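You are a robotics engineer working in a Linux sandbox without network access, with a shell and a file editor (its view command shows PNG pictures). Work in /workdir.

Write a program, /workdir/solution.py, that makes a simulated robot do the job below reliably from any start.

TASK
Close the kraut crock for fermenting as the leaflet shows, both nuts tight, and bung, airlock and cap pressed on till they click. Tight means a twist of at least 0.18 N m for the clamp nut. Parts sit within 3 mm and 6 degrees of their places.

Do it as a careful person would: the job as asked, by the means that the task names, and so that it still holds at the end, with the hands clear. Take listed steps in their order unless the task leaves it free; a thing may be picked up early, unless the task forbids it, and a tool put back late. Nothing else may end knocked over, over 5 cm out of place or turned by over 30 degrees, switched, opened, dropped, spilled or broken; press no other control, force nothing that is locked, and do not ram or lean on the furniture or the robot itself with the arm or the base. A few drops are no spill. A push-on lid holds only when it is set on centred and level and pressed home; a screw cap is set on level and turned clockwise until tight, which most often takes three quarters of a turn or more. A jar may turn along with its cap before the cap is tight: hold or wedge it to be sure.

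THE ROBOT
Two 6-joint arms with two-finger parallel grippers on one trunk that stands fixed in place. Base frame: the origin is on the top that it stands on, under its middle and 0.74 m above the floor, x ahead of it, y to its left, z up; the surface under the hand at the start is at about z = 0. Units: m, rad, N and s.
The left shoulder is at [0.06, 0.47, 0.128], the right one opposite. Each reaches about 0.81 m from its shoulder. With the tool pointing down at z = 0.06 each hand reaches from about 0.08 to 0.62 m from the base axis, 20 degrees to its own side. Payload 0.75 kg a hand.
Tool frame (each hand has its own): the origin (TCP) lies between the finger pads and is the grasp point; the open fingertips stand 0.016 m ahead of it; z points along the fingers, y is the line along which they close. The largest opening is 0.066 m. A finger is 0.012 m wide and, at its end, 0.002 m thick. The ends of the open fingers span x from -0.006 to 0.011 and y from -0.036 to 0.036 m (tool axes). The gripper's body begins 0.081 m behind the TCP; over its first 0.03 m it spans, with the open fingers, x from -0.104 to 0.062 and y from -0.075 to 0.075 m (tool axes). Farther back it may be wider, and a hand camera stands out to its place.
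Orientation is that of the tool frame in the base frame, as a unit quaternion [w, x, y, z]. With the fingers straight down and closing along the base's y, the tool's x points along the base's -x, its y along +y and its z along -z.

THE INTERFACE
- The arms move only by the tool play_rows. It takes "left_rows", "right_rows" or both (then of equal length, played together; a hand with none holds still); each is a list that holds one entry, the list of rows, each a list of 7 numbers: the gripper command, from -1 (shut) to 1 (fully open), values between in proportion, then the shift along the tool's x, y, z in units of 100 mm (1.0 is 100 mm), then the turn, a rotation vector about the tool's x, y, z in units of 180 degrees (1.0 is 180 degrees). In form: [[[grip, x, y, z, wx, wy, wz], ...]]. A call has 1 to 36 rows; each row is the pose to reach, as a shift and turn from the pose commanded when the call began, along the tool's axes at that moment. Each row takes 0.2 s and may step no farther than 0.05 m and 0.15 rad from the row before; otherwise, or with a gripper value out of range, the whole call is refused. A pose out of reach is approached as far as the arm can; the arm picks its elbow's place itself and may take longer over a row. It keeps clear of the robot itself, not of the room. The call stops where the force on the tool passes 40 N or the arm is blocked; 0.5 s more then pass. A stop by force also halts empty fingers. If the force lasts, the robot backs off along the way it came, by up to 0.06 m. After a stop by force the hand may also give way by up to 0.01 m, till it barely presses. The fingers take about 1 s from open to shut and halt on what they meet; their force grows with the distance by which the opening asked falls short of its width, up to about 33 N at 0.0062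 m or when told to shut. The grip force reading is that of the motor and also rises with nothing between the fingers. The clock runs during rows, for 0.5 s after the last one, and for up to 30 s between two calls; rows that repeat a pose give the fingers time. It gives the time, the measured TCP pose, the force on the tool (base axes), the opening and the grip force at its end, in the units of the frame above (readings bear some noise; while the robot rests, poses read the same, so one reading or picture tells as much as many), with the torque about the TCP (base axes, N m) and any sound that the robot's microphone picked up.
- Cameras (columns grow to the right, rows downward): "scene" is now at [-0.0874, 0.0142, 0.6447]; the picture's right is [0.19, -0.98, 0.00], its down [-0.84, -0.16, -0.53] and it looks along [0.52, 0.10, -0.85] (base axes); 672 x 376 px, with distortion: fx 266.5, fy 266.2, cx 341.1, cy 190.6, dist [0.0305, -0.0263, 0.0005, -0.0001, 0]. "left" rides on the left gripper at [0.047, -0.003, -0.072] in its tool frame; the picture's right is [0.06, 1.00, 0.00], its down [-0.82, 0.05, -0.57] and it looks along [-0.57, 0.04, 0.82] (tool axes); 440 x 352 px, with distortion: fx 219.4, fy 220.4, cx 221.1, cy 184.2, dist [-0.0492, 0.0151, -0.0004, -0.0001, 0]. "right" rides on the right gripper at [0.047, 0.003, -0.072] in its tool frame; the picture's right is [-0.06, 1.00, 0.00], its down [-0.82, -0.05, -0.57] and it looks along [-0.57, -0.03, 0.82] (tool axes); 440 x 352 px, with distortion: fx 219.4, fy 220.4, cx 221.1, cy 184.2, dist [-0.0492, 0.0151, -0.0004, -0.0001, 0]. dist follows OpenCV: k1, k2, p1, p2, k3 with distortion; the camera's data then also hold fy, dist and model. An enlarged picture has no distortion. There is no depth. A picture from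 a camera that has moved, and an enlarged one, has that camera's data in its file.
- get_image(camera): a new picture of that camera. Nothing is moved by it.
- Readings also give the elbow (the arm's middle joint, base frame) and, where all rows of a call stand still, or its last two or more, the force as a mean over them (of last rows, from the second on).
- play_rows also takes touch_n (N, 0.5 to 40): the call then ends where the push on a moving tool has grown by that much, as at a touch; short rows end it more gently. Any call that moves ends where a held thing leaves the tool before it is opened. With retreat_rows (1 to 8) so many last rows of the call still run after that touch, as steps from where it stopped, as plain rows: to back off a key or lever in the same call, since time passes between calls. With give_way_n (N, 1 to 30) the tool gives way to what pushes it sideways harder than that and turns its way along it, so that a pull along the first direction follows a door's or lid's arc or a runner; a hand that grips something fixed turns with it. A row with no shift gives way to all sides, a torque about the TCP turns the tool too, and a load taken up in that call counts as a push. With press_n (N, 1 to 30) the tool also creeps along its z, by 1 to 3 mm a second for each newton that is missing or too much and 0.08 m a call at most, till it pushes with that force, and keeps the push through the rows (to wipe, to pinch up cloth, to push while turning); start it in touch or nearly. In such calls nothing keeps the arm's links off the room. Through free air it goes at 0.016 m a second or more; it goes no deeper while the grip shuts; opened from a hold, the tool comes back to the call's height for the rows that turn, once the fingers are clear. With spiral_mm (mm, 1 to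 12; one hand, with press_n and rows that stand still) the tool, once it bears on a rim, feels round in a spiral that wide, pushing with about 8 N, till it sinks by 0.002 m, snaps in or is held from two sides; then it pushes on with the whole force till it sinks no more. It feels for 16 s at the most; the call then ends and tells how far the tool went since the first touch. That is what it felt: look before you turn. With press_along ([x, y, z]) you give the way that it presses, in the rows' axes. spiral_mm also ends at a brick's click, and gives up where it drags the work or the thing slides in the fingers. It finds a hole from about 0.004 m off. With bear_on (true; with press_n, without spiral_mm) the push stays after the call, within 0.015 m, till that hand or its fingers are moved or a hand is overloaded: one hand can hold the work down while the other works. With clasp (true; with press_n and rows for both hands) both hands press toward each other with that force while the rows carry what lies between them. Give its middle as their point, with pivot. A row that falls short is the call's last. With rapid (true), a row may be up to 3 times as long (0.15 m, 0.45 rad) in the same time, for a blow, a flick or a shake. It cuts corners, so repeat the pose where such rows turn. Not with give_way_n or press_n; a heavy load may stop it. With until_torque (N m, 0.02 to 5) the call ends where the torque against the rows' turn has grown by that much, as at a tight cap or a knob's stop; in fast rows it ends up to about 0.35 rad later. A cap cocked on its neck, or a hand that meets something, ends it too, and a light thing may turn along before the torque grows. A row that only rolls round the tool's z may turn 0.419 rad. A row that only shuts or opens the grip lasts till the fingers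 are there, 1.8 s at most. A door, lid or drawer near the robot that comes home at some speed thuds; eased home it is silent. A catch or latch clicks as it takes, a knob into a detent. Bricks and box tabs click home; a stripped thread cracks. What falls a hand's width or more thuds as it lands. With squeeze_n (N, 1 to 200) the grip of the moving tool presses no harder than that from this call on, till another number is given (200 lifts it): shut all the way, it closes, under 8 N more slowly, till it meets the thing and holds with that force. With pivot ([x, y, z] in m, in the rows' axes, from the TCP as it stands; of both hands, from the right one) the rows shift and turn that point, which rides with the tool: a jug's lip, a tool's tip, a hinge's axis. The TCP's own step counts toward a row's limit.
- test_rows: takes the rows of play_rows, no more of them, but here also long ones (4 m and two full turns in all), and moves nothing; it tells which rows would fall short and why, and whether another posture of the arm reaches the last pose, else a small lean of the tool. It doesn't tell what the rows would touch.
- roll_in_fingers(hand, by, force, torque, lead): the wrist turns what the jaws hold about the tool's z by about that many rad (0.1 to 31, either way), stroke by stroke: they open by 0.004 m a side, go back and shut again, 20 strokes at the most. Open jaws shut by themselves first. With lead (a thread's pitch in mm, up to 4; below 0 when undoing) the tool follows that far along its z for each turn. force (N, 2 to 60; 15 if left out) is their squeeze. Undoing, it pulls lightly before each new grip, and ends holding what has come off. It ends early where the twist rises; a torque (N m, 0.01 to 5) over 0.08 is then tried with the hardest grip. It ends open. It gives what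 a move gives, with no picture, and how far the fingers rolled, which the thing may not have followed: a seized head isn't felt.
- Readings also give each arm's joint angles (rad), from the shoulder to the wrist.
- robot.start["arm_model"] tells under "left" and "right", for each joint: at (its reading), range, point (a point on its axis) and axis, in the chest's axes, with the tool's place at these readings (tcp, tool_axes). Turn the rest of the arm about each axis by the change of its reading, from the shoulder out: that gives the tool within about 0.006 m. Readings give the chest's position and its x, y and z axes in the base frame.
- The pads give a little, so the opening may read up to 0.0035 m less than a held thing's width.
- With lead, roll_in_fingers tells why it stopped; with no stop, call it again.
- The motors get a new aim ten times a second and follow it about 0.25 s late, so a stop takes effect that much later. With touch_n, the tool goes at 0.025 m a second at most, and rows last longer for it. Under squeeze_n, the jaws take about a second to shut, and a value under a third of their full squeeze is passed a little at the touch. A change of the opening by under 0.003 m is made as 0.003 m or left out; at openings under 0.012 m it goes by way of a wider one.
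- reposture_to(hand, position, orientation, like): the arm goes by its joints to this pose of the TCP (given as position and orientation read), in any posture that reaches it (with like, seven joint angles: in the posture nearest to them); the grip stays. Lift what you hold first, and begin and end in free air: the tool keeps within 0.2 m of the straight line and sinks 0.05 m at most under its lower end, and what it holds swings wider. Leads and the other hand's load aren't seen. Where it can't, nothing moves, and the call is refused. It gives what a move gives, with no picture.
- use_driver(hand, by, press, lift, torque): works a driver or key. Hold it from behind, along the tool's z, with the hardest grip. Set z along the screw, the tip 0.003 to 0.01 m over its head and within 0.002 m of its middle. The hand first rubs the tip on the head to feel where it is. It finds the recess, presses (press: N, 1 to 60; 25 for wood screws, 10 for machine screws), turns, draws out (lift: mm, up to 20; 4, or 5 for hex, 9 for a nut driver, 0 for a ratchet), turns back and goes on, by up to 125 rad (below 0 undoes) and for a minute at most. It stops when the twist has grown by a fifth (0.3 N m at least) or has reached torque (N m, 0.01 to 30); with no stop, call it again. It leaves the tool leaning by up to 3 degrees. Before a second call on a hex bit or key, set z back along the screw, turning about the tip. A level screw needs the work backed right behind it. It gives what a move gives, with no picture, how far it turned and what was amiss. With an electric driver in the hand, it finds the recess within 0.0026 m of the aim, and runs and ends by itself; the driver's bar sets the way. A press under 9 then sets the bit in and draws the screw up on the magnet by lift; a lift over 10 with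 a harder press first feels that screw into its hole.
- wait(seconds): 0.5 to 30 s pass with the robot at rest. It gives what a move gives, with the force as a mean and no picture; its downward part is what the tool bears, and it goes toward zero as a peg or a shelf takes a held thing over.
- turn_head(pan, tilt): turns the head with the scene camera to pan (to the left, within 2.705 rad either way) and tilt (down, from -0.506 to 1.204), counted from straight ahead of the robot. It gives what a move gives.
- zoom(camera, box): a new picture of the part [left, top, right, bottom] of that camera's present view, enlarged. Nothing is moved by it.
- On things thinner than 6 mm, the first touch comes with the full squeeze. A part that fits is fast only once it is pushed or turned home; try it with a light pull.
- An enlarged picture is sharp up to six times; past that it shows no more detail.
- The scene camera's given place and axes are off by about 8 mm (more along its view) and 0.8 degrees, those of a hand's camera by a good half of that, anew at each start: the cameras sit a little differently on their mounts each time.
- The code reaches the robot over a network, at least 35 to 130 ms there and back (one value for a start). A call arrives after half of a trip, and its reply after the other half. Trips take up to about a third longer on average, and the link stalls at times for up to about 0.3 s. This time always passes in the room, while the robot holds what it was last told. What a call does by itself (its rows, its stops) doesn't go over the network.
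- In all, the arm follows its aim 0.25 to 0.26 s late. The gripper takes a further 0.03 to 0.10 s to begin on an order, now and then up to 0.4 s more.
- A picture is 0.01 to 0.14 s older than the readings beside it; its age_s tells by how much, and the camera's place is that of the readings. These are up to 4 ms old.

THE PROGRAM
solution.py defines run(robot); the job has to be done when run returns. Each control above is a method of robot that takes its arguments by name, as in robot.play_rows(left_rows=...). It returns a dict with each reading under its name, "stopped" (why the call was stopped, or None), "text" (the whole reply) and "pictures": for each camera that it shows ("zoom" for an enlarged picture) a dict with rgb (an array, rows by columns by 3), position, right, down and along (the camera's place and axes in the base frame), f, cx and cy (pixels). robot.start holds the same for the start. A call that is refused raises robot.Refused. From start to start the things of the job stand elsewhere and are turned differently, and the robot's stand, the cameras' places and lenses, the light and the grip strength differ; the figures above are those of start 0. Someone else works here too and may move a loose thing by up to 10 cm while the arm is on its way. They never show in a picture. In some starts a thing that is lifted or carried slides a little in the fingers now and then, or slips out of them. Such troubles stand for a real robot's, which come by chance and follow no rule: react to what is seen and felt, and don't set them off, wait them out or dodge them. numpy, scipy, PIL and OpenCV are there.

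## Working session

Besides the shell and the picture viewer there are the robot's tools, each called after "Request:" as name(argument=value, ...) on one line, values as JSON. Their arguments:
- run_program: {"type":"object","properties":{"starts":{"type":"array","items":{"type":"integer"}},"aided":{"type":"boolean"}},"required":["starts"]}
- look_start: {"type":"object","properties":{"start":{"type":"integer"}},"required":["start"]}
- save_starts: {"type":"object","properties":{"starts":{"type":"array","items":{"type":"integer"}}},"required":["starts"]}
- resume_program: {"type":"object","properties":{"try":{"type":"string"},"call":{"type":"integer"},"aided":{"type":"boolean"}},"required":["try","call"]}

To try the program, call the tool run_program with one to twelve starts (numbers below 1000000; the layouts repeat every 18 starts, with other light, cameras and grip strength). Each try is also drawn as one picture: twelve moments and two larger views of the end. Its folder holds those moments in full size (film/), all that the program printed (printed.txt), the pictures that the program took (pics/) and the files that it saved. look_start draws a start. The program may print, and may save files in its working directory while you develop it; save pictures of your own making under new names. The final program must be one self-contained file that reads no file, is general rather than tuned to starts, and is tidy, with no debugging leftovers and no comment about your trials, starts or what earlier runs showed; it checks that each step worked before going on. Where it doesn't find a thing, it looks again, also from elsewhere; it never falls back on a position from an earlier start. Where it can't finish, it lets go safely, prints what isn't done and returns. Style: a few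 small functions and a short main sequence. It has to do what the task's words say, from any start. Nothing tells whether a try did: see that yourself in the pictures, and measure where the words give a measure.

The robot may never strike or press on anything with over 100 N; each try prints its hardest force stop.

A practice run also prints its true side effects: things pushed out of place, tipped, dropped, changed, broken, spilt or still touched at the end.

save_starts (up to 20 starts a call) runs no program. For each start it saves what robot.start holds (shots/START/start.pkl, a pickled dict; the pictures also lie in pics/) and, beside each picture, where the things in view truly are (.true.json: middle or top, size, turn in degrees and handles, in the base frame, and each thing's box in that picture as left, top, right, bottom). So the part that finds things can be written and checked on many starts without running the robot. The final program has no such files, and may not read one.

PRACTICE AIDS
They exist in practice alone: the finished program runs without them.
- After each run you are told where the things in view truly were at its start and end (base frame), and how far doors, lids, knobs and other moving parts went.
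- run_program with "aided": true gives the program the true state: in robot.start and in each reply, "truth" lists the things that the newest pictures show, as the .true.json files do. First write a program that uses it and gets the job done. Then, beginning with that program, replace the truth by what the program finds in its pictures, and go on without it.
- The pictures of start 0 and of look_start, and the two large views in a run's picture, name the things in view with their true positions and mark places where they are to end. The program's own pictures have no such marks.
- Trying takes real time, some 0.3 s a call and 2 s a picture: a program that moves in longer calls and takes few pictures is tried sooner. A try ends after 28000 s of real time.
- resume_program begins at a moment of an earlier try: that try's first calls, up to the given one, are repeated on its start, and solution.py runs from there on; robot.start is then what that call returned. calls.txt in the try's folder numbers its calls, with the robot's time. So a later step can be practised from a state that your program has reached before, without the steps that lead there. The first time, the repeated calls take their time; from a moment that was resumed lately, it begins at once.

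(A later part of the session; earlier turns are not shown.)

```bash
cd /workdir; cat src/g_*.py src/h_*.py src/i_*.py src/z_*.py
```

```text
# ---------------------------------------------------------------- picking up and putting down

def measure_load(arm, picture=None):
    """Measures how the held part sits in the fingers."""
    part, pads = arm.load, arm.tool @ frame(PAD)
    if not holds(arm, part):
        raise Trouble(f'the {part.kind} has slipped out')
    picture = picture or arm.masked(arm.close_up(apply(arm.tool @ part.in_hand, part.shape.middle), part.shape.radius))
    for angles, reach, enough in (((0, -4, 4, -8, 8), 0.004, 0.45), ((0, *range(-78, 79, 12)), 0.012, 0.52)):
        poses = [pads @ spin('y', angle * DEG) @ frame(-PAD) @ part.in_hand for angle in angles]
        pose, quality = measure_one(picture, part.shape, poses, reach, spread([3, 0.5, 2], [1.5, 4, 3]), pads)
        if quality > enough:
            part.in_hand = inv(arm.tool) @ pose
            return


def holds(arm, part):
    return 0.55 < arm.opening / MM / HANDLES[part.kind].width < 1.2


def park(bench, arms):
    for arm in arms:
        if abs(arm.q - parking(arm)).max() > 0.1:
            travel(bench, arm, parking(arm))
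            arm.anchor()
        arm.trim = np.eye(4)


def pick(bench, part, move):
    arm, handle = move.arm, HANDLES[part.kind]
    park(bench, [other for other in bench.arms if other is not arm])
    arm.open(handle.opening * MM)
    travel(bench, arm, arm.joints_for(up(HOVER) @ part.pose @ move.grasp))
    picture = arm.masked(arm.close_up(part.middle, part.shape.radius + 0.015))
    picture.hide_behind(bench.bodies([part]), 2)
    pose, quality = locate(picture, part, [[part.pose]], 0.012, spread([10, 10, 2], [0.5, 0.5, 5]))
    reversed_, part.pose = pose[:3, 2] @ part.pose[:3, 2] < 0, pose if quality > 0.4 else None
    if part.pose is None or reversed_:
        raise Trouble(f'the {part.kind} is not where it was')
    goal = part.pose @ move.grasp
    arm.line(up(0.025) @ goal)
    arm.line(up(0.003) @ goal)
    arm.settle(goal, 1.0)
    arm.close(handle.force)
    aside = apply(inv(arm.tool) @ goal, PAD)[1]
    part.in_hand, part.pose, arm.load = frame((0, -aside, 0)) @ inv(arm.tool) @ part.pose, None, part
    if not holds(arm, part):
        raise Trouble(f'missed the {part.kind}')
    if part.kind == 'bung':
        part.in_hand = max(twins(part.kind, part.in_hand), key=lambda pose: pose[1, 1])
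        part.squashed = Shape(*[skin * (1, (arm.opening / MM + 0.5) / handle.width, 1) for skin in SHAPES['bung'].skins])
    if not arm.line(up(HOVER) @ arm.tool):
        raise Trouble(f'could not lift the {part.kind}')
    measure_load(arm)


def carry(bench, arm, target):
    """Takes the held part over the target; gives the index of the pose chosen there."""
    part = arm.load
    tools = target.poses @ inv(part.in_hand)
    costs = reach_costs(arm, tools, Terrain(bench.bodies()), HANDLES[part.kind], target.hover)
    if not np.isfinite(costs).any():
        raise Trouble(f'the {part.kind} cannot be set down as it is held')
    travel(bench, arm, arm.joints_for(up(target.hover) @ tools[costs.argmin()]))
    return costs.argmin()


def let_go(arm, lift=HOVER):
    part, arm.load = arm.load, None
    part.pose, part.squashed = arm.tool @ part.in_hand, None
    arm.open(HANDLES[part.kind].opening * MM)
    arm.line(up(lift) @ arm.tool)


def put_down(bench, arm, target):
    part = arm.load
    pose = target.poses[carry(bench, arm, target)]
    arm.line(up(0.005) @ pose @ inv(part.in_hand))
    arm.settle(up(0.003) @ pose @ inv(part.in_hand), 1.5)
    arm.lower(0.004)
    let_go(arm)
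    part.pose = pose


def fetch(bench, part, target):
    """Gets the part into a hand that can take it to the target."""
    for _ in range(4):
        move = Planner(bench, part).first_move(target)
        pick(bench, part, move)
        if move.target is target:
            return move.arm
        put_down(bench, move.arm, move.target)
    raise Trouble(f'no grip found for the {part.kind}')


def empty_hand(bench, arm):
    """Draws a hand back after trouble, and sets what it still holds on the table."""
    part = arm.load
    if part:
        arm.close(HANDLES[part.kind].force)
    if part and not holds(arm, part):
        arm.load = part.squashed = None
    if not arm.load:
        arm.open(max(arm.opening + 0.012, 0.03))
    arm.line(up(0.05) @ arm.tool)
    if arm.load:
        put_down(bench, arm, Planner(bench, part).spot_for_load(arm))


# ---------------------------------------------------------------- fitting parts

@dataclass
class Seat:
    """A place on another part. What goes there may touch from entry mm above it, and is let go drop mm above it."""
    on: Part
    offset: np.ndarray
    entry: float
    drop: float = 0.0

    @property
    def pose(self):
        return self.on.pose @ self.offset


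def sight(bench, arm, part, seat):
    """Fits a part and the crock to close-ups from the hand and the head at once, and trims the arm to agree.

    Gives the poses of the part and of its seat.
    """
    held, parts = part is arm.load, bench.assembly(but=part)
    middle = apply(arm.tool @ part.in_hand if held else part.pose, part.shape.middle)
    top = apply(bench.crock.pose, np.array([0, 0, 0.13]))
    near = arm.masked(arm.close_up(middle, max(part.shape.radius, 0.06)))
    far = bench.head.close_up((middle + top) / 2, 0.09)
    far.hide_behind(fingers(FINGERS, arm.tool, arm.opening) + [(HAND, arm.tool)], 8)

    def shift(picture, bodies, reach=0.008):
        return measure(picture, [bodies], frame(top), reach, spread([8, 8, 0.1], [0.01, 0.01, 2]))[0][0] @ inv(bodies[0][1])

    if held:
        measure_load(arm, near.with_hidden([p.body for p in parts]))
    pose = arm.tool @ part.in_hand if held else part.pose
    bench.move_crock(shift(far.with_hidden([(part.shape, pose)]), [p.body for p in parts]))
    if part.kind == 'lid':
        view = shift(near, [(part.shape, pose)]) @ inv(shift(far, [(part.shape, pose)]))
    else:
        view = shift(near.with_hidden([(part.shape, pose)]), [p.body for p in parts])
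    if not held:
        pose = measure_one(near, part.shape, [view @ pose], 0.005, spread([3, 3, 1], 2))[0]
    basis = arm.tool @ frame(PAD) if held else frame(middle)

    def poses(x):
        """The view from the hand, the part in that view, and the poses of the crock's parts."""
        return [nudge_about(top, x[0]) @ view, basis @ nudge(x[1]) @ inv(basis) @ pose,
                *[nudge_about(top, x[2]) @ nudge_about(p.middle, y) @ p.pose for p, y in zip(parts, x[3:])]]

    def scene(x):
        view, pose, *others = poses(x.reshape(-1, 6))
        bodies = [(p.shape, pose) for p, pose in zip([part] + parts, [inv(view) @ pose] + others)]
        return [[(shape, view @ pose) for shape, pose in bodies], bodies]

    sigma = [spread([2, 2, 0.7], [0.4, 0.4, 1]), spread([2, 0.5, 1], [1.5, 3, 3]) if held else spread(3, 3),
             spread([2, 2, 0.01], [0.01, 0.01, 1]), *[spread(0.5, 0.4) * (0.01 if p is bench.crock else 1) for p in parts]]
    result = fit([near, far], scene, np.ravel(sigma), (5, 3, 2, 2))
    own = np.arange(len(result.matched)) % (len(parts) + 1) == 0
    if result.quality(~own) < 0.4:
        raise Trouble('the crock is not where it was')
    if result.quality(own) < 0.4:
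        raise Trouble(f'the {part.kind} is not seen at the crock')
    view, pose, *others = poses(result.x.reshape(-1, 6))
    if held:
        part.in_hand = inv(arm.tool) @ pose
    arm.trim = inv(view) @ arm.trim
    bench.move_crock(others[0] @ inv(bench.crock.pose))
    return inv(view) @ pose, others[parts.index(seat.on)] @ seat.offset


def misfit(part, pose, seated):
    """How far a pose lies aside from and above the seated one (mm), and how far it is turned (degrees)."""
    middle = frame(part.shape.middle)
    errors = twist(inv(twins(part.kind, seated) @ middle) @ pose @ middle) / spread(1, 1)
    error = errors[norm(errors[:, 3:]).argmin()]
    return norm(error[:2]), error[2], norm(error[3:] if part.kind in ('stone', 'lid') else error[3:5])


def hover(bench, arm, seat, twin, height, within, clearance=3):
    """Brings the held part by sight to a clearance from which lowering centres it at a height (mm) over its seat."""
    part = arm.load
    for _ in range(3):
        pose, seated = sight(bench, arm, part, seat)
        goal = arm.swung(up(height * MM) @ seated @ twin @ inv(part.in_hand), clearance * MM)
        aside = norm((goal @ part.in_hand - pose)[:2, 3])
        arm.settle(goal, within, part.in_hand[:3, 3])
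        if aside < 4 * within * MM:
            break
    return seated @ twin


def height_over(arm, seated):
    return (inv(seated) @ arm.tool @ arm.load.in_hand)[2, 3]


def enter(bench, part, seat):
    """Takes a part a little way into its seat. Gives the arm, the part's turn on the seat and its seated pose."""
    target = Target(twins(part.kind, seat.pose @ up(seat.drop * MM)), (seat.entry - seat.drop + 14) * MM, 2)
    arm = fetch(bench, part, target)
    twin = twins(part.kind, np.eye(4))[carry(bench, arm, target)]
    depth = max(seat.drop, seat.entry - 6)
    for _ in range(4):
        hover(bench, arm, seat, twin, seat.entry + 5, 2.5)
        seated = hover(bench, arm, seat, twin, seat.entry, 0.4)
        arm.lower(height_over(arm, seated) - depth * MM)
        pose, seated = sight(bench, arm, part, seat)
        aside, above, turned = misfit(part, pose, seated)
        if above < (depth + seat.entry) / 2 and aside < 2.5 and turned < 5:
            return arm, twin, seated @ twin
        arm.line(up(0.012) @ arm.tool)
    raise Trouble(f'the {part.kind} does not go in')


def check_seated(bench, arm, part, seat, limits):
    """Looks at a part that has been let go; limits are those of its misfit."""
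    part.pose = seat.pose
    try:
        part.pose, seated = sight(bench, arm, part, seat)
    except Trouble:
        part.pose = None
        raise
    part.fitted = all(np.less(misfit(part, part.pose, seated), limits))
    if not part.fitted:
        raise Trouble(f'the {part.kind} does not sit right')


def set_in(bench, part, seat, limits=(2.4, 2.5, 4)):
    """Lowers a part onto its seat and lets go."""
    arm, twin, seated = enter(bench, part, seat)
    if height_over(arm, seated) > (seat.drop + 8) * MM:
        loose = part.kind != 'lid'
        arm.line(up((seat.drop + 11 * loose) * MM) @ seated @ inv(part.in_hand), step=0.004, free=loose)
        if loose:
            seated = hover(bench, arm, seat, twin, seat.drop + 1, 0.5, 8)
    arm.lower(height_over(arm, seated) - seat.drop * MM)
    let_go(arm)
    check_seated(bench, arm, part, seat, limits)
    return arm


def press_home(bench, arm, goal, point):
    """Presses ever harder until there is a click."""
    for force in (0, 6, 10, 14, 18, 22, 25):
        if not arm.press(goal, force, point) or (force >= 14 and bench.clicks() > 0):
            break
    arm.line(arm.tool, free=False)


def check_clicked(bench, part):
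    part.fitted = bench.clicks() > 0
    if not part.fitted:
        raise Trouble(f'the {part.kind} did not click')
    for arm in bench.arms:
        arm.clicks = 0


def push_in(bench, part, seat):
    """Pushes a held part into its seat till it clicks."""
    arm, _, seated = enter(bench, part, seat)
    press_home(bench, arm, seated @ inv(part.in_hand), part.in_hand[:3, 3])
    let_go(arm)
    check_seated(bench, arm, part, seat, (2.4, 2, 4))
    check_clicked(bench, part)


def press_on(bench, part, seat, opening):
    """Sets a part on its seat, and presses on its top with the fingertips till it clicks."""
    arm = set_in(bench, part, seat, (2.4, 7, 8))
    for _ in range(3):
        arm.open(opening * MM)
        goal, tip = arm.tool, np.array([3.2 - 5 * np.tanh(arm.tool[2, 0] / 0.05), 0, 16]) * MM
        goal[:3, 3] += apply(seat.pose, part.shape.middle * 2) - apply(goal, tip)
        arm.line(up(0.016) @ goal)
        arm.settle(up(0.012) @ goal, 0.8, tip)
        press_home(bench, arm, goal, tip)
        arm.line(up(HOVER) @ goal)
        arm.open(HANDLES[part.kind].opening * MM)
        check_seated(bench, arm, part, seat, (2.4, 2, 4) if bench.clicks() > 0 else (2.4, 7, 8))
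        if bench.clicks() > 0:
            break
    check_clicked(bench, part)


# ---------------------------------------------------------------- the nuts

TIGHT = 0.25
NUT_SEATED = 134.7
NUT_GRIP = up(0.0105)


def plan_stroke(bench, nut):
    """The arm and the tool poses, in the nut's frame, of the best clockwise stroke round it."""
    terrain, leans = Terrain(bench.bodies([nut])), np.arange(-45, 46, 5) * DEG
    pads = PAD * np.where(leans[:, None] == 0, (0, 1, 1), 1)
    tools = ROUND[::-1, None] @ NUT_GRIP @ spin('y', np.pi - leans) @ frame(-pads)
    costs = np.array([reach_costs(arm, nut.pose @ tools, terrain, HANDLES['nut'], 0.02) for arm in bench.arms])
    windows = (np.arange(36)[:, None] + np.arange(32)) % 36
    lengths = (costs - 3 * leans ** 2 < 1.2)[:, windows].cumprod(2).sum(2)
    if lengths.max() < 3:
        raise Trouble('no room to turn the nut')
    arm, first, lean = np.unravel_index(((lengths - 1) * np.exp(-abs(leans) / 0.35)).argmax(), lengths.shape)
    return bench.arms[arm], tools[windows[first, :lengths[arm, first, lean]], lean]


def sweep(arm, axis, angle, rise, pace=1.1, **options):
    """Turns the hand about an upright axis; an upright hand only rolls. Tells whether it got all the way."""
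    shares = np.linspace(0, 1, int(abs(angle) / 0.17) + 2)
    path = arm.joints_for(axis @ up(shares * rise) @ spin('z', shares * angle) @ inv(axis) @ arm.tool)
    if tilt(arm.tool) > np.pi - 0.06:
        path = arm.q + np.outer(shares, -angle * np.eye(6)[5])
    return arm.follow(arm.between(path, pace), free=False, **options)


def find_nut(bench, arm, nut, seat):
    """Measures how high the nut stands on its stud (mm)."""
    pose, seated = sight(bench, arm, nut, seat)
    aside, above, turned = misfit(nut, pose, seated)
    if aside > 2.5 or turned > 10:
        nut.pose, nut.fitted = pose, False
        raise Trouble('the nut is not on its stud')
    nut.pose = seated @ up(above * MM)
    return nut.pose[2, 3] / MM


def screw(bench, nut, seat, turns=np.inf):
    """Sets a nut on its stud if need be, and turns it clockwise, stroke by stroke, by some turns or until it is tight."""
    if not nut.fitted:
        set_in(bench, nut, seat, (2, 2, 8))
    nut.pose = seat.pose @ up(nut.pose[2, 3] - seat.pose[2, 3])
    arm, stroke = plan_stroke(bench, nut)
    handle, span, turned, stalls = HANDLES['nut'], (len(stroke) - 1) * 10 * DEG, 0, 0
    note('stroke', arm.side, len(stroke), 180 - tilt(stroke[0]) / DEG)
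    park(bench, [other for other in bench.arms if other is not arm])
    arm.open(handle.opening * MM)
    travel(bench, arm, arm.joints_for(up(0.02) @ nut.pose @ stroke[0]))
    while turned < min(turns, 14) * 2 * np.pi and stalls < 2:
        height = find_nut(bench, arm, nut, seat)
        arm.settle(nut.pose @ stroke[0], 0.7, (inv(stroke[0]) @ NUT_GRIP)[:3, 3])
        arm.close(handle.force)
        if not holds(arm, nut):
            raise Trouble('missed the nut')
        start = arm.tool
        free = sweep(arm, nut.pose, -span, -span / 2 / np.pi * MM, 0.3 if stalls else 1.1, until_torque=TIGHT)
        turn = inv(nut.pose) @ arm.tool @ inv(start) @ nut.pose
        angle = (0.3 - np.arctan2(turn[1, 0], turn[0, 0])) % (2 * np.pi) - 0.3
        probe(arm, nut, height, angle, start)
        turned, stalls = turned + angle, 0 if free else stalls + 1
        arm.open(handle.opening * MM)
        sweep(arm, nut.pose, angle, 0)
    arm.line(up(0.025) @ arm.tool)
    if turns == np.inf and (stalls < 2 or height > NUT_SEATED + 2.5):
        raise Trouble('the nut does not get tight')


# ---------------------------------------------------------------- the job

# Tool positions (y toward the arm's side) with yaw, lean and the lean's azimuth, from the arm's own azimuth.
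LOOKOUTS = [((0.28, 0.28, 0.25), 0.0, 0.1, 0.0), ((0.22, 0.12, 0.25), -1.0, 0.15, -0.8),
            ((0.38, 0.12, 0.25), 1.1, 0.3, 0.3), ((0.47, 0.03, 0.27), 0.0, 0.65, 0.0),
            ((0.30, 0.10, 0.24), 2.4, 0.45, 1.2), ((0.36, 0.16, 0.22), -2.3, 0.45, -1.3)]
FAR_LOOKOUTS = [((0.48, 0.30, 0.22), 1.2, 0.1, 0.0), ((0.45, 0.16, 0.25), 0.0, 0.3, 0.0)]
TRIES = 6


def lookouts(arm, places=LOOKOUTS):
    for position, yaw, lean, toward in places:
        position = np.multiply(position, (1, arm.sign, 1))
        azimuth = np.arctan2(*(position - arm.shoulder)[1::-1])
        yield arm.joints_for(pointing(position, azimuth - arm.sign * yaw, lean, azimuth - arm.sign * toward))


def parking(arm):
    return arm.inverse(pointing(arm.shoulder + (0.24, 0, 0.12)))


def get_ready(robot):
    arms = [Arm(robot, side) for side in ('left', 'right')]
    for arm in arms:
        arm.play([parking(arm)])
        arm.anchor()
        arm.calibrate_mount()
    bench = Bench(Head(robot), arms)
    bench.find_leaflet()
    bench.spot(bench.head, bench.parts, doubt=10)
    bench.level()
    for arm in arms:
        for q in lookouts(arm):
            arm.play([q, q])
            arm.calibrate_joints(arm.overview()[0], [part.body for part in bench.known(bench.named('leaflet'))])
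            if len(arm.sightings) > 2:
                bench.spot(arm, bench.parts)
        arm.play([parking(arm)])
    return bench


def survey(bench, part):
    """With the hands empty and out of the way, looks the table over, and searches it for the part if need be."""
    for arm in bench.arms:
        if arm.load or arm.troubled:
            empty_hand(bench, arm)
        arm.troubled = False
    park(bench, bench.arms)
    bench.follow_crock()
    bench.refresh()
    for arm in bench.arms:
        for q in lookouts(arm, LOOKOUTS + FAR_LOOKOUTS):
            if part.pose is None:
                travel(bench, arm, q)
                bench.spot(arm, [part])
        park(bench, [arm])
    if part.pose is None:
        raise Trouble(f'the {part.kind} is not to be found')


def attempt(bench, step, part, *details):
    """Carries a step out, starting afresh after trouble."""
    for _ in range(TRIES):
        try:
            survey(bench, part)
            return step(bench, part, *details)
        except (Trouble, bench.head.robot.Refused) as trouble:
            print(f'{part.kind}: {trouble}')
            for arm in bench.arms:
                arm.troubled = abs(arm.q - parking(arm)).max() > 0.1
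    raise Trouble(f'gave up on the {part.kind}')
```

```bash
cd /workdir; cat dev/x_dev.py dev/x_t.py dev/x_e.py build.py; cat dev/sum.sh dev/n.sh dev/mv.py dev/v.py; cat tmp/p1.py
```

```text
import pickle,time,os,traceback,builtins
LOG=[]; CALLS=[0]; MOVES=[]; OUT=open('notes.txt','w')
np.set_printoptions(suppress=True,precision=1,linewidth=200)
T0=time.time()
def note(*a): builtins.print(f'[{CALLS[0]}]',*[round(x,2) if isinstance(x,float) else x for x in a],flush=True,file=OUT)
def print(*a): note('PRINT',*a)
TRUTH=[None]
class Counted:
    def __init__(s,r): s.r=r; s.start=r.start; s.Refused=r.Refused
    def __getattr__(s,n):
        f=getattr(s.r,n)
        def g(**k):
            CALLS[0]+=1; r=f(**k)
            if 'truth' in r: TRUTH[0]=r['truth']
            if n=='test_rows' and 'every row is in' not in r['text']: note('TEST',r['text'][:200])
            if n not in('zoom','test_rows','get_image'):
                MOVES.append(dict(call=CALLS[0],name=n,opt={a:b for a,b in k.items() if 'rows' not in a},reply={a:b for a,b in r.items() if a!='pictures'}))
                for l in r['text'].split('\n'):
                    if any(w in l.lower() for w in('sound','click','thud','crack','heard')): note('SOUND',l[:150])
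                if r.get('stopped'): note('STOP',r['stopped'][:110].replace('; the commanded pose is now the measured one',''))
            return r
        return g
def wrap(cls,name,after):
    f=getattr(cls,name)
    def g(*a,**k):
        r=f(*a,**k); after(r,*a,**k); return r
    setattr(cls,name,g)
def hook(name,after):
    f=globals()[name]
    def g(*a,**k):
        r=f(*a,**k); after(r,*a,**k); return r
    globals()[name]=g
def _played(r,a,path,**k): MOVES[-1].update(side=a.side,aim=path[-1].copy(),q=a.q.copy(),tool=a.tool,sag=a.sag.copy(),rows=len(path),ok=r)
wrap(Arm,'play',_played)
_fit=fit; LAST=[None]; KEEP=[False]
def kind_of(shape): return ([k for k,v in SHAPES.items() if v is shape]+['bung'])[0]
def fit(pictures,scene,*a,**k):
    r=_fit(pictures,scene,*a,**k); LAST[0]=(pictures,scene,r); return r
def pack(p): return dict(jpg=cv2.imencode('.jpg',p.rgb,[cv2.IMWRITE_JPEG_QUALITY,97,cv2.IMWRITE_JPEG_SAMPLING_FACTOR,cv2.IMWRITE_JPEG_SAMPLING_FACTOR_444])[1],f=p.f,centre=p.centre,pose=p.pose,png=cv2.imencode('.png',(p.screen*2000).astype(np.uint16))[1])
def keep(tag):
    pictures,scene,r=LAST[0]; n=0
    for p,b in zip(pictures,scene(r.x)):
        LOG.append(dict(call=CALLS[0],tag=tag,kinds=[kind_of(s) for s,_ in b],poses=[T for _,T in b],q=r.quality(slice(n,n+len(b))),pic=pack(p),truth=TRUTH[0])); n+=len(b)
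def _measured(r,picture,scenes,basis,reach,sigma):
    import inspect
    if 'sight' not in [f.function for f in inspect.stack(0)[1:5]]:
        LOG.append(dict(call=CALLS[0],tag='m',kinds=[kind_of(s) for s,_ in scenes[0]],poses=r[0],q=r[1],pic=pack(picture),truth=TRUTH[0]))
hook('measure',_measured)
def true_rel(bench,part,pose):
    if not TRUTH[0]: return ''
    c=[t for t in TRUTH[0] if t['name']=='kraut crock']; m=apply(pose,part.shape.middle)
    p=sorted([t for t in TRUTH[0] if t['name'].endswith(part.kind)],key=lambda t:norm(t['centre']-m))
    if not c or not p: return ''
    C=frame((*c[0]['centre'][:2],0),(0,0,c[0]['yaw']*DEG))
    if C[:2,0]@bench.crock.pose[:2,0]<0: C=C@spin('z',np.pi)
    return 'true',apply(inv(C),np.array(p[0]['centre']))*1e3,p[0]['tilt']
_sight=sight
def sight(bench,arm,part,seat):
    try: pose,seated=_sight(bench,arm,part,seat)
    finally: keep('sight'); qs=[round(float(l['q']),2) for l in LOG[-2:]]
    rel=inv(bench.crock.pose)@pose
    note(' sight',part.kind,arm.side[0],*qs,apply(rel,part.shape.middle)*1e3,*true_rel(bench,part,pose),'mis',np.array(misfit(part,pose,seated)),'trim',(apply(arm.trim,pose[:3,3])-pose[:3,3])*1e3)
    return pose,seated
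def probe(arm,nut,height,angle,start):
    r=arm.reply; s=arm.side; g=apply(inv(start),apply(nut.pose,NUT_GRIP[:3,3]))
    note('h %.1f turn %.0f'%(height,angle/DEG),'dev',(apply(arm.tool,g)-apply(start,g))*1e3,'M',r[s+'_moment'],'w',r[s+'_grip_width'],'lag6 %.0f'%((arm.aim-arm.q)[5]*1e3),truth(arm,'nut',nut.middle) if AIDED[0] else '')
def _pressed(r,a,goal,force,point): note('  press',force,(apply(a.tool,point)-apply(goal,point))*1e3,'Fz',a.reply[a.side+'_force'][2])
wrap(Arm,'press',_pressed)
hook('pick',lambda r,bench,part,move:note('picked',part.kind,move.arm.side,'cost %.1f lean %.0f'%(move.cost,180-tilt(move.arm.tool)/DEG),'w %.1f'%(move.arm.opening*1e3),twist(move.grasp@part.in_hand)/spread(1,1)))
def save(bench,start,tag):
    st=dict(start={k:v for k,v in start.items()},calls=CALLS[0],parts=[p.__dict__ for p in bench.parts],head=(bench.head.correction,bench.head.lens.pose,bench.head.lens.f,bench.head.lens.centre,bench.head.lens.size),
        arms=[{k:(bench.parts.index(v) if k=='load' and v else v) for k,v in a.__dict__.items() if k not in('robot','lens','reply')} for a in bench.arms])
    pickle.dump(st,open(f'state_{tag}.pkl','wb')); note('== saved',tag,'%.0f s'%(time.time()-T0),'cpu %.0f'%time.process_time())
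    pickle.dump(dict(log=LOG,moves=MOVES),open('log.pkl','wb'))
def load(robot,path):
    st=pickle.load(open(path,'rb')); robot.start=st['start']; CALLS[0]=st['calls']
    arms=[Arm(robot,s) for s in('left','right')]; head=Head.__new__(Head); head.robot=robot; head.lens=Picture.__new__(Picture)
    head.correction,head.lens.pose,head.lens.f,head.lens.centre,head.lens.size=st['head']
    b=Bench(head,arms)
    for p,d in zip(b.parts,st['parts']): p.__dict__.update(d)
    for a,d in zip(arms,st['arms']):
        a.__dict__.update({k:v for k,v in d.items() if k not in('low','high')})
        if a.load is not None: a.load=b.parts[a.load]
    return b
def dev_run(robot,job,state=None):
    robot=Counted(robot); AIDED[0]='truth' in robot.start; bench=None
    try:
        if state: bench=load(robot,state)
        else: bench=get_ready(robot); save(bench,robot.start,'ready')
        KEEP[0]=True
        job(bench,lambda tag:save(bench,robot.start,tag))
    except Exception as e:
        note('EXC',traceback.format_exc()[-900:] if not isinstance(e,Trouble) else (e,[f.name for f in traceback.extract_tb(e.__traceback__)][2:]))
        builtins.print('EXC',repr(e)[:100])
        if bench: save(bench,robot.start,'exc')
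    pickle.dump(dict(log=LOG,moves=MOVES),open('log.pkl','wb'))
def truth(arm,name,near):
    t=arm.robot.zoom(camera=arm.side,box=[0,0,440,352]).get('truth',[])
    return [([round(c*1e3) for c in x['centre']],round(x['yaw']),x['tilt']) for x in t if name in x['name'] and norm(np.array(x['centre'][:2])-near[:2])<.04]
AIDED=[False]
def job(bench,save):
    c=bench.crock; z=lambda h:up(h*MM); st=bench.named('stone'); P=lambda k:bench.named(k)[0]; nu=bench.named('nut')
    studs=[Seat(c,frame((x*MM,0,.1405)),8.2) for x in(STUD,-STUD)]
    steps=[('grid',set_in,P('grid'),Seat(c,z(74.6),45.5)),('stone1',set_in,st[0],Seat(c,z(78.4),42)),
       ('stone2',set_in,st[1],Seat(c,z(78.4)@spin('z',np.pi),42)),('seal',set_in,P('seal'),Seat(c,z(115),5,2.5),(2,1.2,1.1)),('lid',set_in,P('lid'),Seat(c,z(123.3),25.4),(2.4,1.5,2)),
       ('run1',screw,nu[0],studs[0],4),('tight2',screw,nu[1],studs[1]),('tight1',screw,nu[0],studs[0]),('again2',screw,nu[1],studs[1]),
       ('bung',press_on,P('bung'),Seat(P('lid'),z(14.5),11,4),16),('cup',push_in,P('cup'),Seat(P('bung'),z(6),17)),('bell',set_in,P('bell'),Seat(P('cup'),z(25),34,18),(2.8,2.5,6)),('cap',press_on,P('cap'),Seat(P('cup'),z(52),7,4),0)]
    for tag,*step in steps[[s[0] for s in steps].index(FROM):]:
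        attempt(bench,*step); save(tag)
FROM='grid'
def run(robot): dev_run(robot,job)
def job(bench,save):
    c=bench.crock; nut=bench.named('nut')[0]; seat=Seat(c,frame((STUD*MM,0,.1405)),8.2)
    survey(bench,nut); arm,stroke=plan_stroke(bench,nut); arm.open(.042)
    travel(bench, arm, arm.joints_for(up(0.02) @ nut.pose @ stroke[8]))
    def tr():
        t=arm.robot.zoom(camera='scene',box=[250,100,420,200]).get('truth',[])
        return [round(x['yaw'],1) for x in t if x['name'] in('kraut crock',) or ('nut' in x['name'] and x['centre'][1]>.1)]
    for dx,dz,force in ((0,0,30),(0,-3,30),(3,-3,30),(0,-3,200),(0,0,200)):
        h=find_nut(bench,arm,nut,seat); g=up(dz*MM)@nut.pose @ stroke[8]@frame((-dx*MM,0,0)); arm.settle(arm.swung(g,.003), 0.5); arm.lower(arm.tool[2,3]-g[2,3]); arm.close(force)
        q0=arm.q[5]; out=[]; z0=arm.tool[2,3]; t0=tr()
        for i in range(7):
            arm.play([arm.aim+np.eye(6)[5]*2.5*DEG]+[arm.aim+np.eye(6)[5]*2.5*DEG]*3)
            out.append('%.0f/%.2f'%((arm.aim-arm.q)[5]*1e3,-arm.forward(arm.q)[:3,2]@arm.reply['left_moment']))
        note('G',dx,dz,force,'in',apply(inv(arm.tool)@nut.pose,np.array([0,0,.0146]))*1e3,arm.reply['left_grasp_force'],*out,t0,tr(),'dz %.1f'%((arm.tool[2,3]-z0)*1e3))
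        arm.open(.042); sweep(arm,nut.pose,17.5*DEG,0); arm.line(up(.006)@arm.tool)
    h=find_nut(bench,arm,nut,seat); arm.settle(nut.pose@stroke[8],0.5)
    for i in range(2):
        r=arm.robot.roll_in_fingers(hand='left',by=3,force=30,torque=0.25,lead=1.0); note('R',[l for l in r['text'].split('\n') if not l.startswith(('left_','right_','chest','head'))],tr())
def run(robot): dev_run(robot,job,'/workdir/runs/030_start2/state_tight1.pkl')
import sys,glob
src=''.join(open(f).read() for f in sorted(glob.glob('/workdir/src/[a-z]_*.py')))
open('/workdir/dev/lib.py','w').write(src)
open('/workdir/solution.py','w').write(src+''.join('\n\n'+open(f).read() for f in sys.argv[1:]))
#!/bin/bash
# sum.sh run starts... : troubles only
r=$1; shift
for s in "$@"; do echo "=== $s"; grep -E 'PRINT|STOP|EXC|SOUND|saved|TEST' runs/${r}_start$s/notes.txt | grep -v 'torque grew' | sed -E 's/ [0-9]+ s cpu [0-9]+//; s/== saved /+/; s/stopped in row [0-9]+ //; s/\(the readings.*//; s/PRINT //; s/SOUND heard: //' | cut -c1-95 | tr '\n' ' '; echo; done
#!/bin/bash
awk -F'[][]' -v a=$2 -v b=$3 '$2>=a && $2<=b' runs/$1/notes.txt | sed -E 's/ +/ /g; s/\[ /[/g; s/ \]/]/g; s/w 0.03 //; s/ trim.*//; s/ sight//; s/stopped in row [0-9]+ //' | cut -c1-${4:-135}
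import sys; sys.path.insert(0,'/workdir/dev')
from util import *
run,a,b=sys.argv[1],int(sys.argv[2]),int(sys.argv[3])
for m in pickle.load(open(f'/workdir/runs/{run}/log.pkl','rb'))['moves']:
    if a<=m['call']<=b:
        if 'side' not in m: print(m['call'],m['name']); continue
        s=m['side']; r=m['reply']; I=lambda v,k=1e3:' '.join('%d'%round(x*k) for x in v)
        print(m['call'],s[0],m['rows'],'p',I(m['tool'][:3,3]),'| q',I(m['q'],100),'| aim-q',I(m['aim']-m['q']),'| sag',I(m['sag']),'| F',I(r[s+'_force'],1),'w',I([r[s+'_grip_width']]),(r.get('stopped') or '')[-60:])
"""v.py cols scale run_start:call[r][:n] ..."""
import sys; sys.path.insert(0,'/workdir/dev')
from view import *
import functools
@functools.lru_cache(3)
def ent(r): return pickle.load(open(f'/workdir/runs/{r}/log.pkl','rb'))['log']
if __name__=='__main__':
  run=sys.argv[1]; cols,H=int(sys.argv[2]),float(sys.argv[3]); ims=[]
  for spec in sys.argv[4:]:
    s,c,raw,n=re.match(r'(\d+):(\d+)(r?):?(-?\d*)',spec).groups(); es=[e for e in ent(f'{run}_start{s}') if e['call']==int(c)]
    for e in ([es[int(n)]] if n else es):
        p=repic(e['pic']); im=draw(e,H/p.size[1],bool(raw),''); w=int(H*1.25)
        if im.shape[1]>w:
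            u=int(p.pixels(e['poses'][0],SHAPES[e['kinds'][0]].middle)[0][0]*H/p.size[1]); x=int(np.clip(u-w//2,0,im.shape[1]-w)); im=im[:,x:x+w].copy()
        cv2.rectangle(im,(0,0),(200,18),(0,0,0),-1); cv2.putText(im,spec+' %s %.2f'%(e['kinds'][0],e['q']),(3,14),0,.45,(0,255,255),1,cv2.LINE_AA); ims.append(im)
  sheet(ims,cols)
import sys; sys.path.insert(0,'dev')
from util import *
import lib
def mkbench(k,seed=0):
    arms=[Arm(Fake,s) for s in('left','right')]
    b=Bench(None,arms); rng=np.random.default_rng(seed)
    for a in arms: a.errors[:6]=rng.normal(size=6)*1.5*DEG*(seed>0)
    for t in LAY[k]:
        n,T=true_pose(t)
        p=[p for p in b.named(n) if p.pose is None][0]; p.pose=T
    return b
def seats(b):
    c=b.crock; z=lambda h:up(h*MM); st=b.named('stone'); P=lambda k:b.named(k)[0]; nu=b.named('nut')
    return [(P('grid'),Seat(c,z(74.6),45.5)),(st[0],Seat(c,z(78.4),42)),(st[1],Seat(c,z(78.4)@spin('z',np.pi),42)),(P('seal'),Seat(c,z(115),5,2.5)),(P('lid'),Seat(c,z(123.3),25.4)),
      *[(n,Seat(c,frame((x*MM,0,.1405)),8.2)) for n,x in zip(nu,(80,-80))],(P('bung'),Seat(P('lid'),z(14.5),11,4)),(P('cup'),Seat(P('bung'),z(6),17)),(P('bell'),Seat(P('cup'),z(25),34,18)),(P('cap'),Seat(P('cup'),z(52),7,4))]
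if __name__=='__main__':
  for k in map(int,sys.argv[2:]):
    b=mkbench(k,int(sys.argv[1])*(k+1)); out=[]; t0=time.time()
    for part,seat in seats(b):
        if part.pose is None: part.pose=seat.pose; out.append(part.kind+' hidden'); continue
        s=part.kind[:3]+':'
        tg=Target(twins(part.kind,seat.pose@up(seat.drop*MM)),(seat.entry-seat.drop+14)*MM,2.0)
        for i in range(4):
            try: pl=Planner(b,part); m=pl.first_move(tg)
            except Trouble as e: s+=' FAIL '+str(e); break
            tool=part.pose@m.grasp
            c=reach_costs(m.arm,m.target.poses@m.grasp,pl.terrain,pl.handle,m.target.hover)
            P=m.target.poses[c.argmin()]
            s+=' %s%d>%d(%.1f)'%(m.arm.side[0],180-tilt(tool)/DEG+.5,180-tilt(P@m.grasp)/DEG+.5,m.cost)
            part.pose=P
            if m.target is tg: break
        part.pose=seat.pose
        if part.kind=='nut':
            try: a,st=plan_stroke(b,part); s+=' [%s %d/%d]'%(a.side[0],len(st)*10-10,180.5-tilt(st[0])/DEG)
            except Trouble: s+=' NOSTROKE'
        out.append(s)
    print(k,'%.0fs'%(time.time()-t0),'|'.join(out),flush=True)
```

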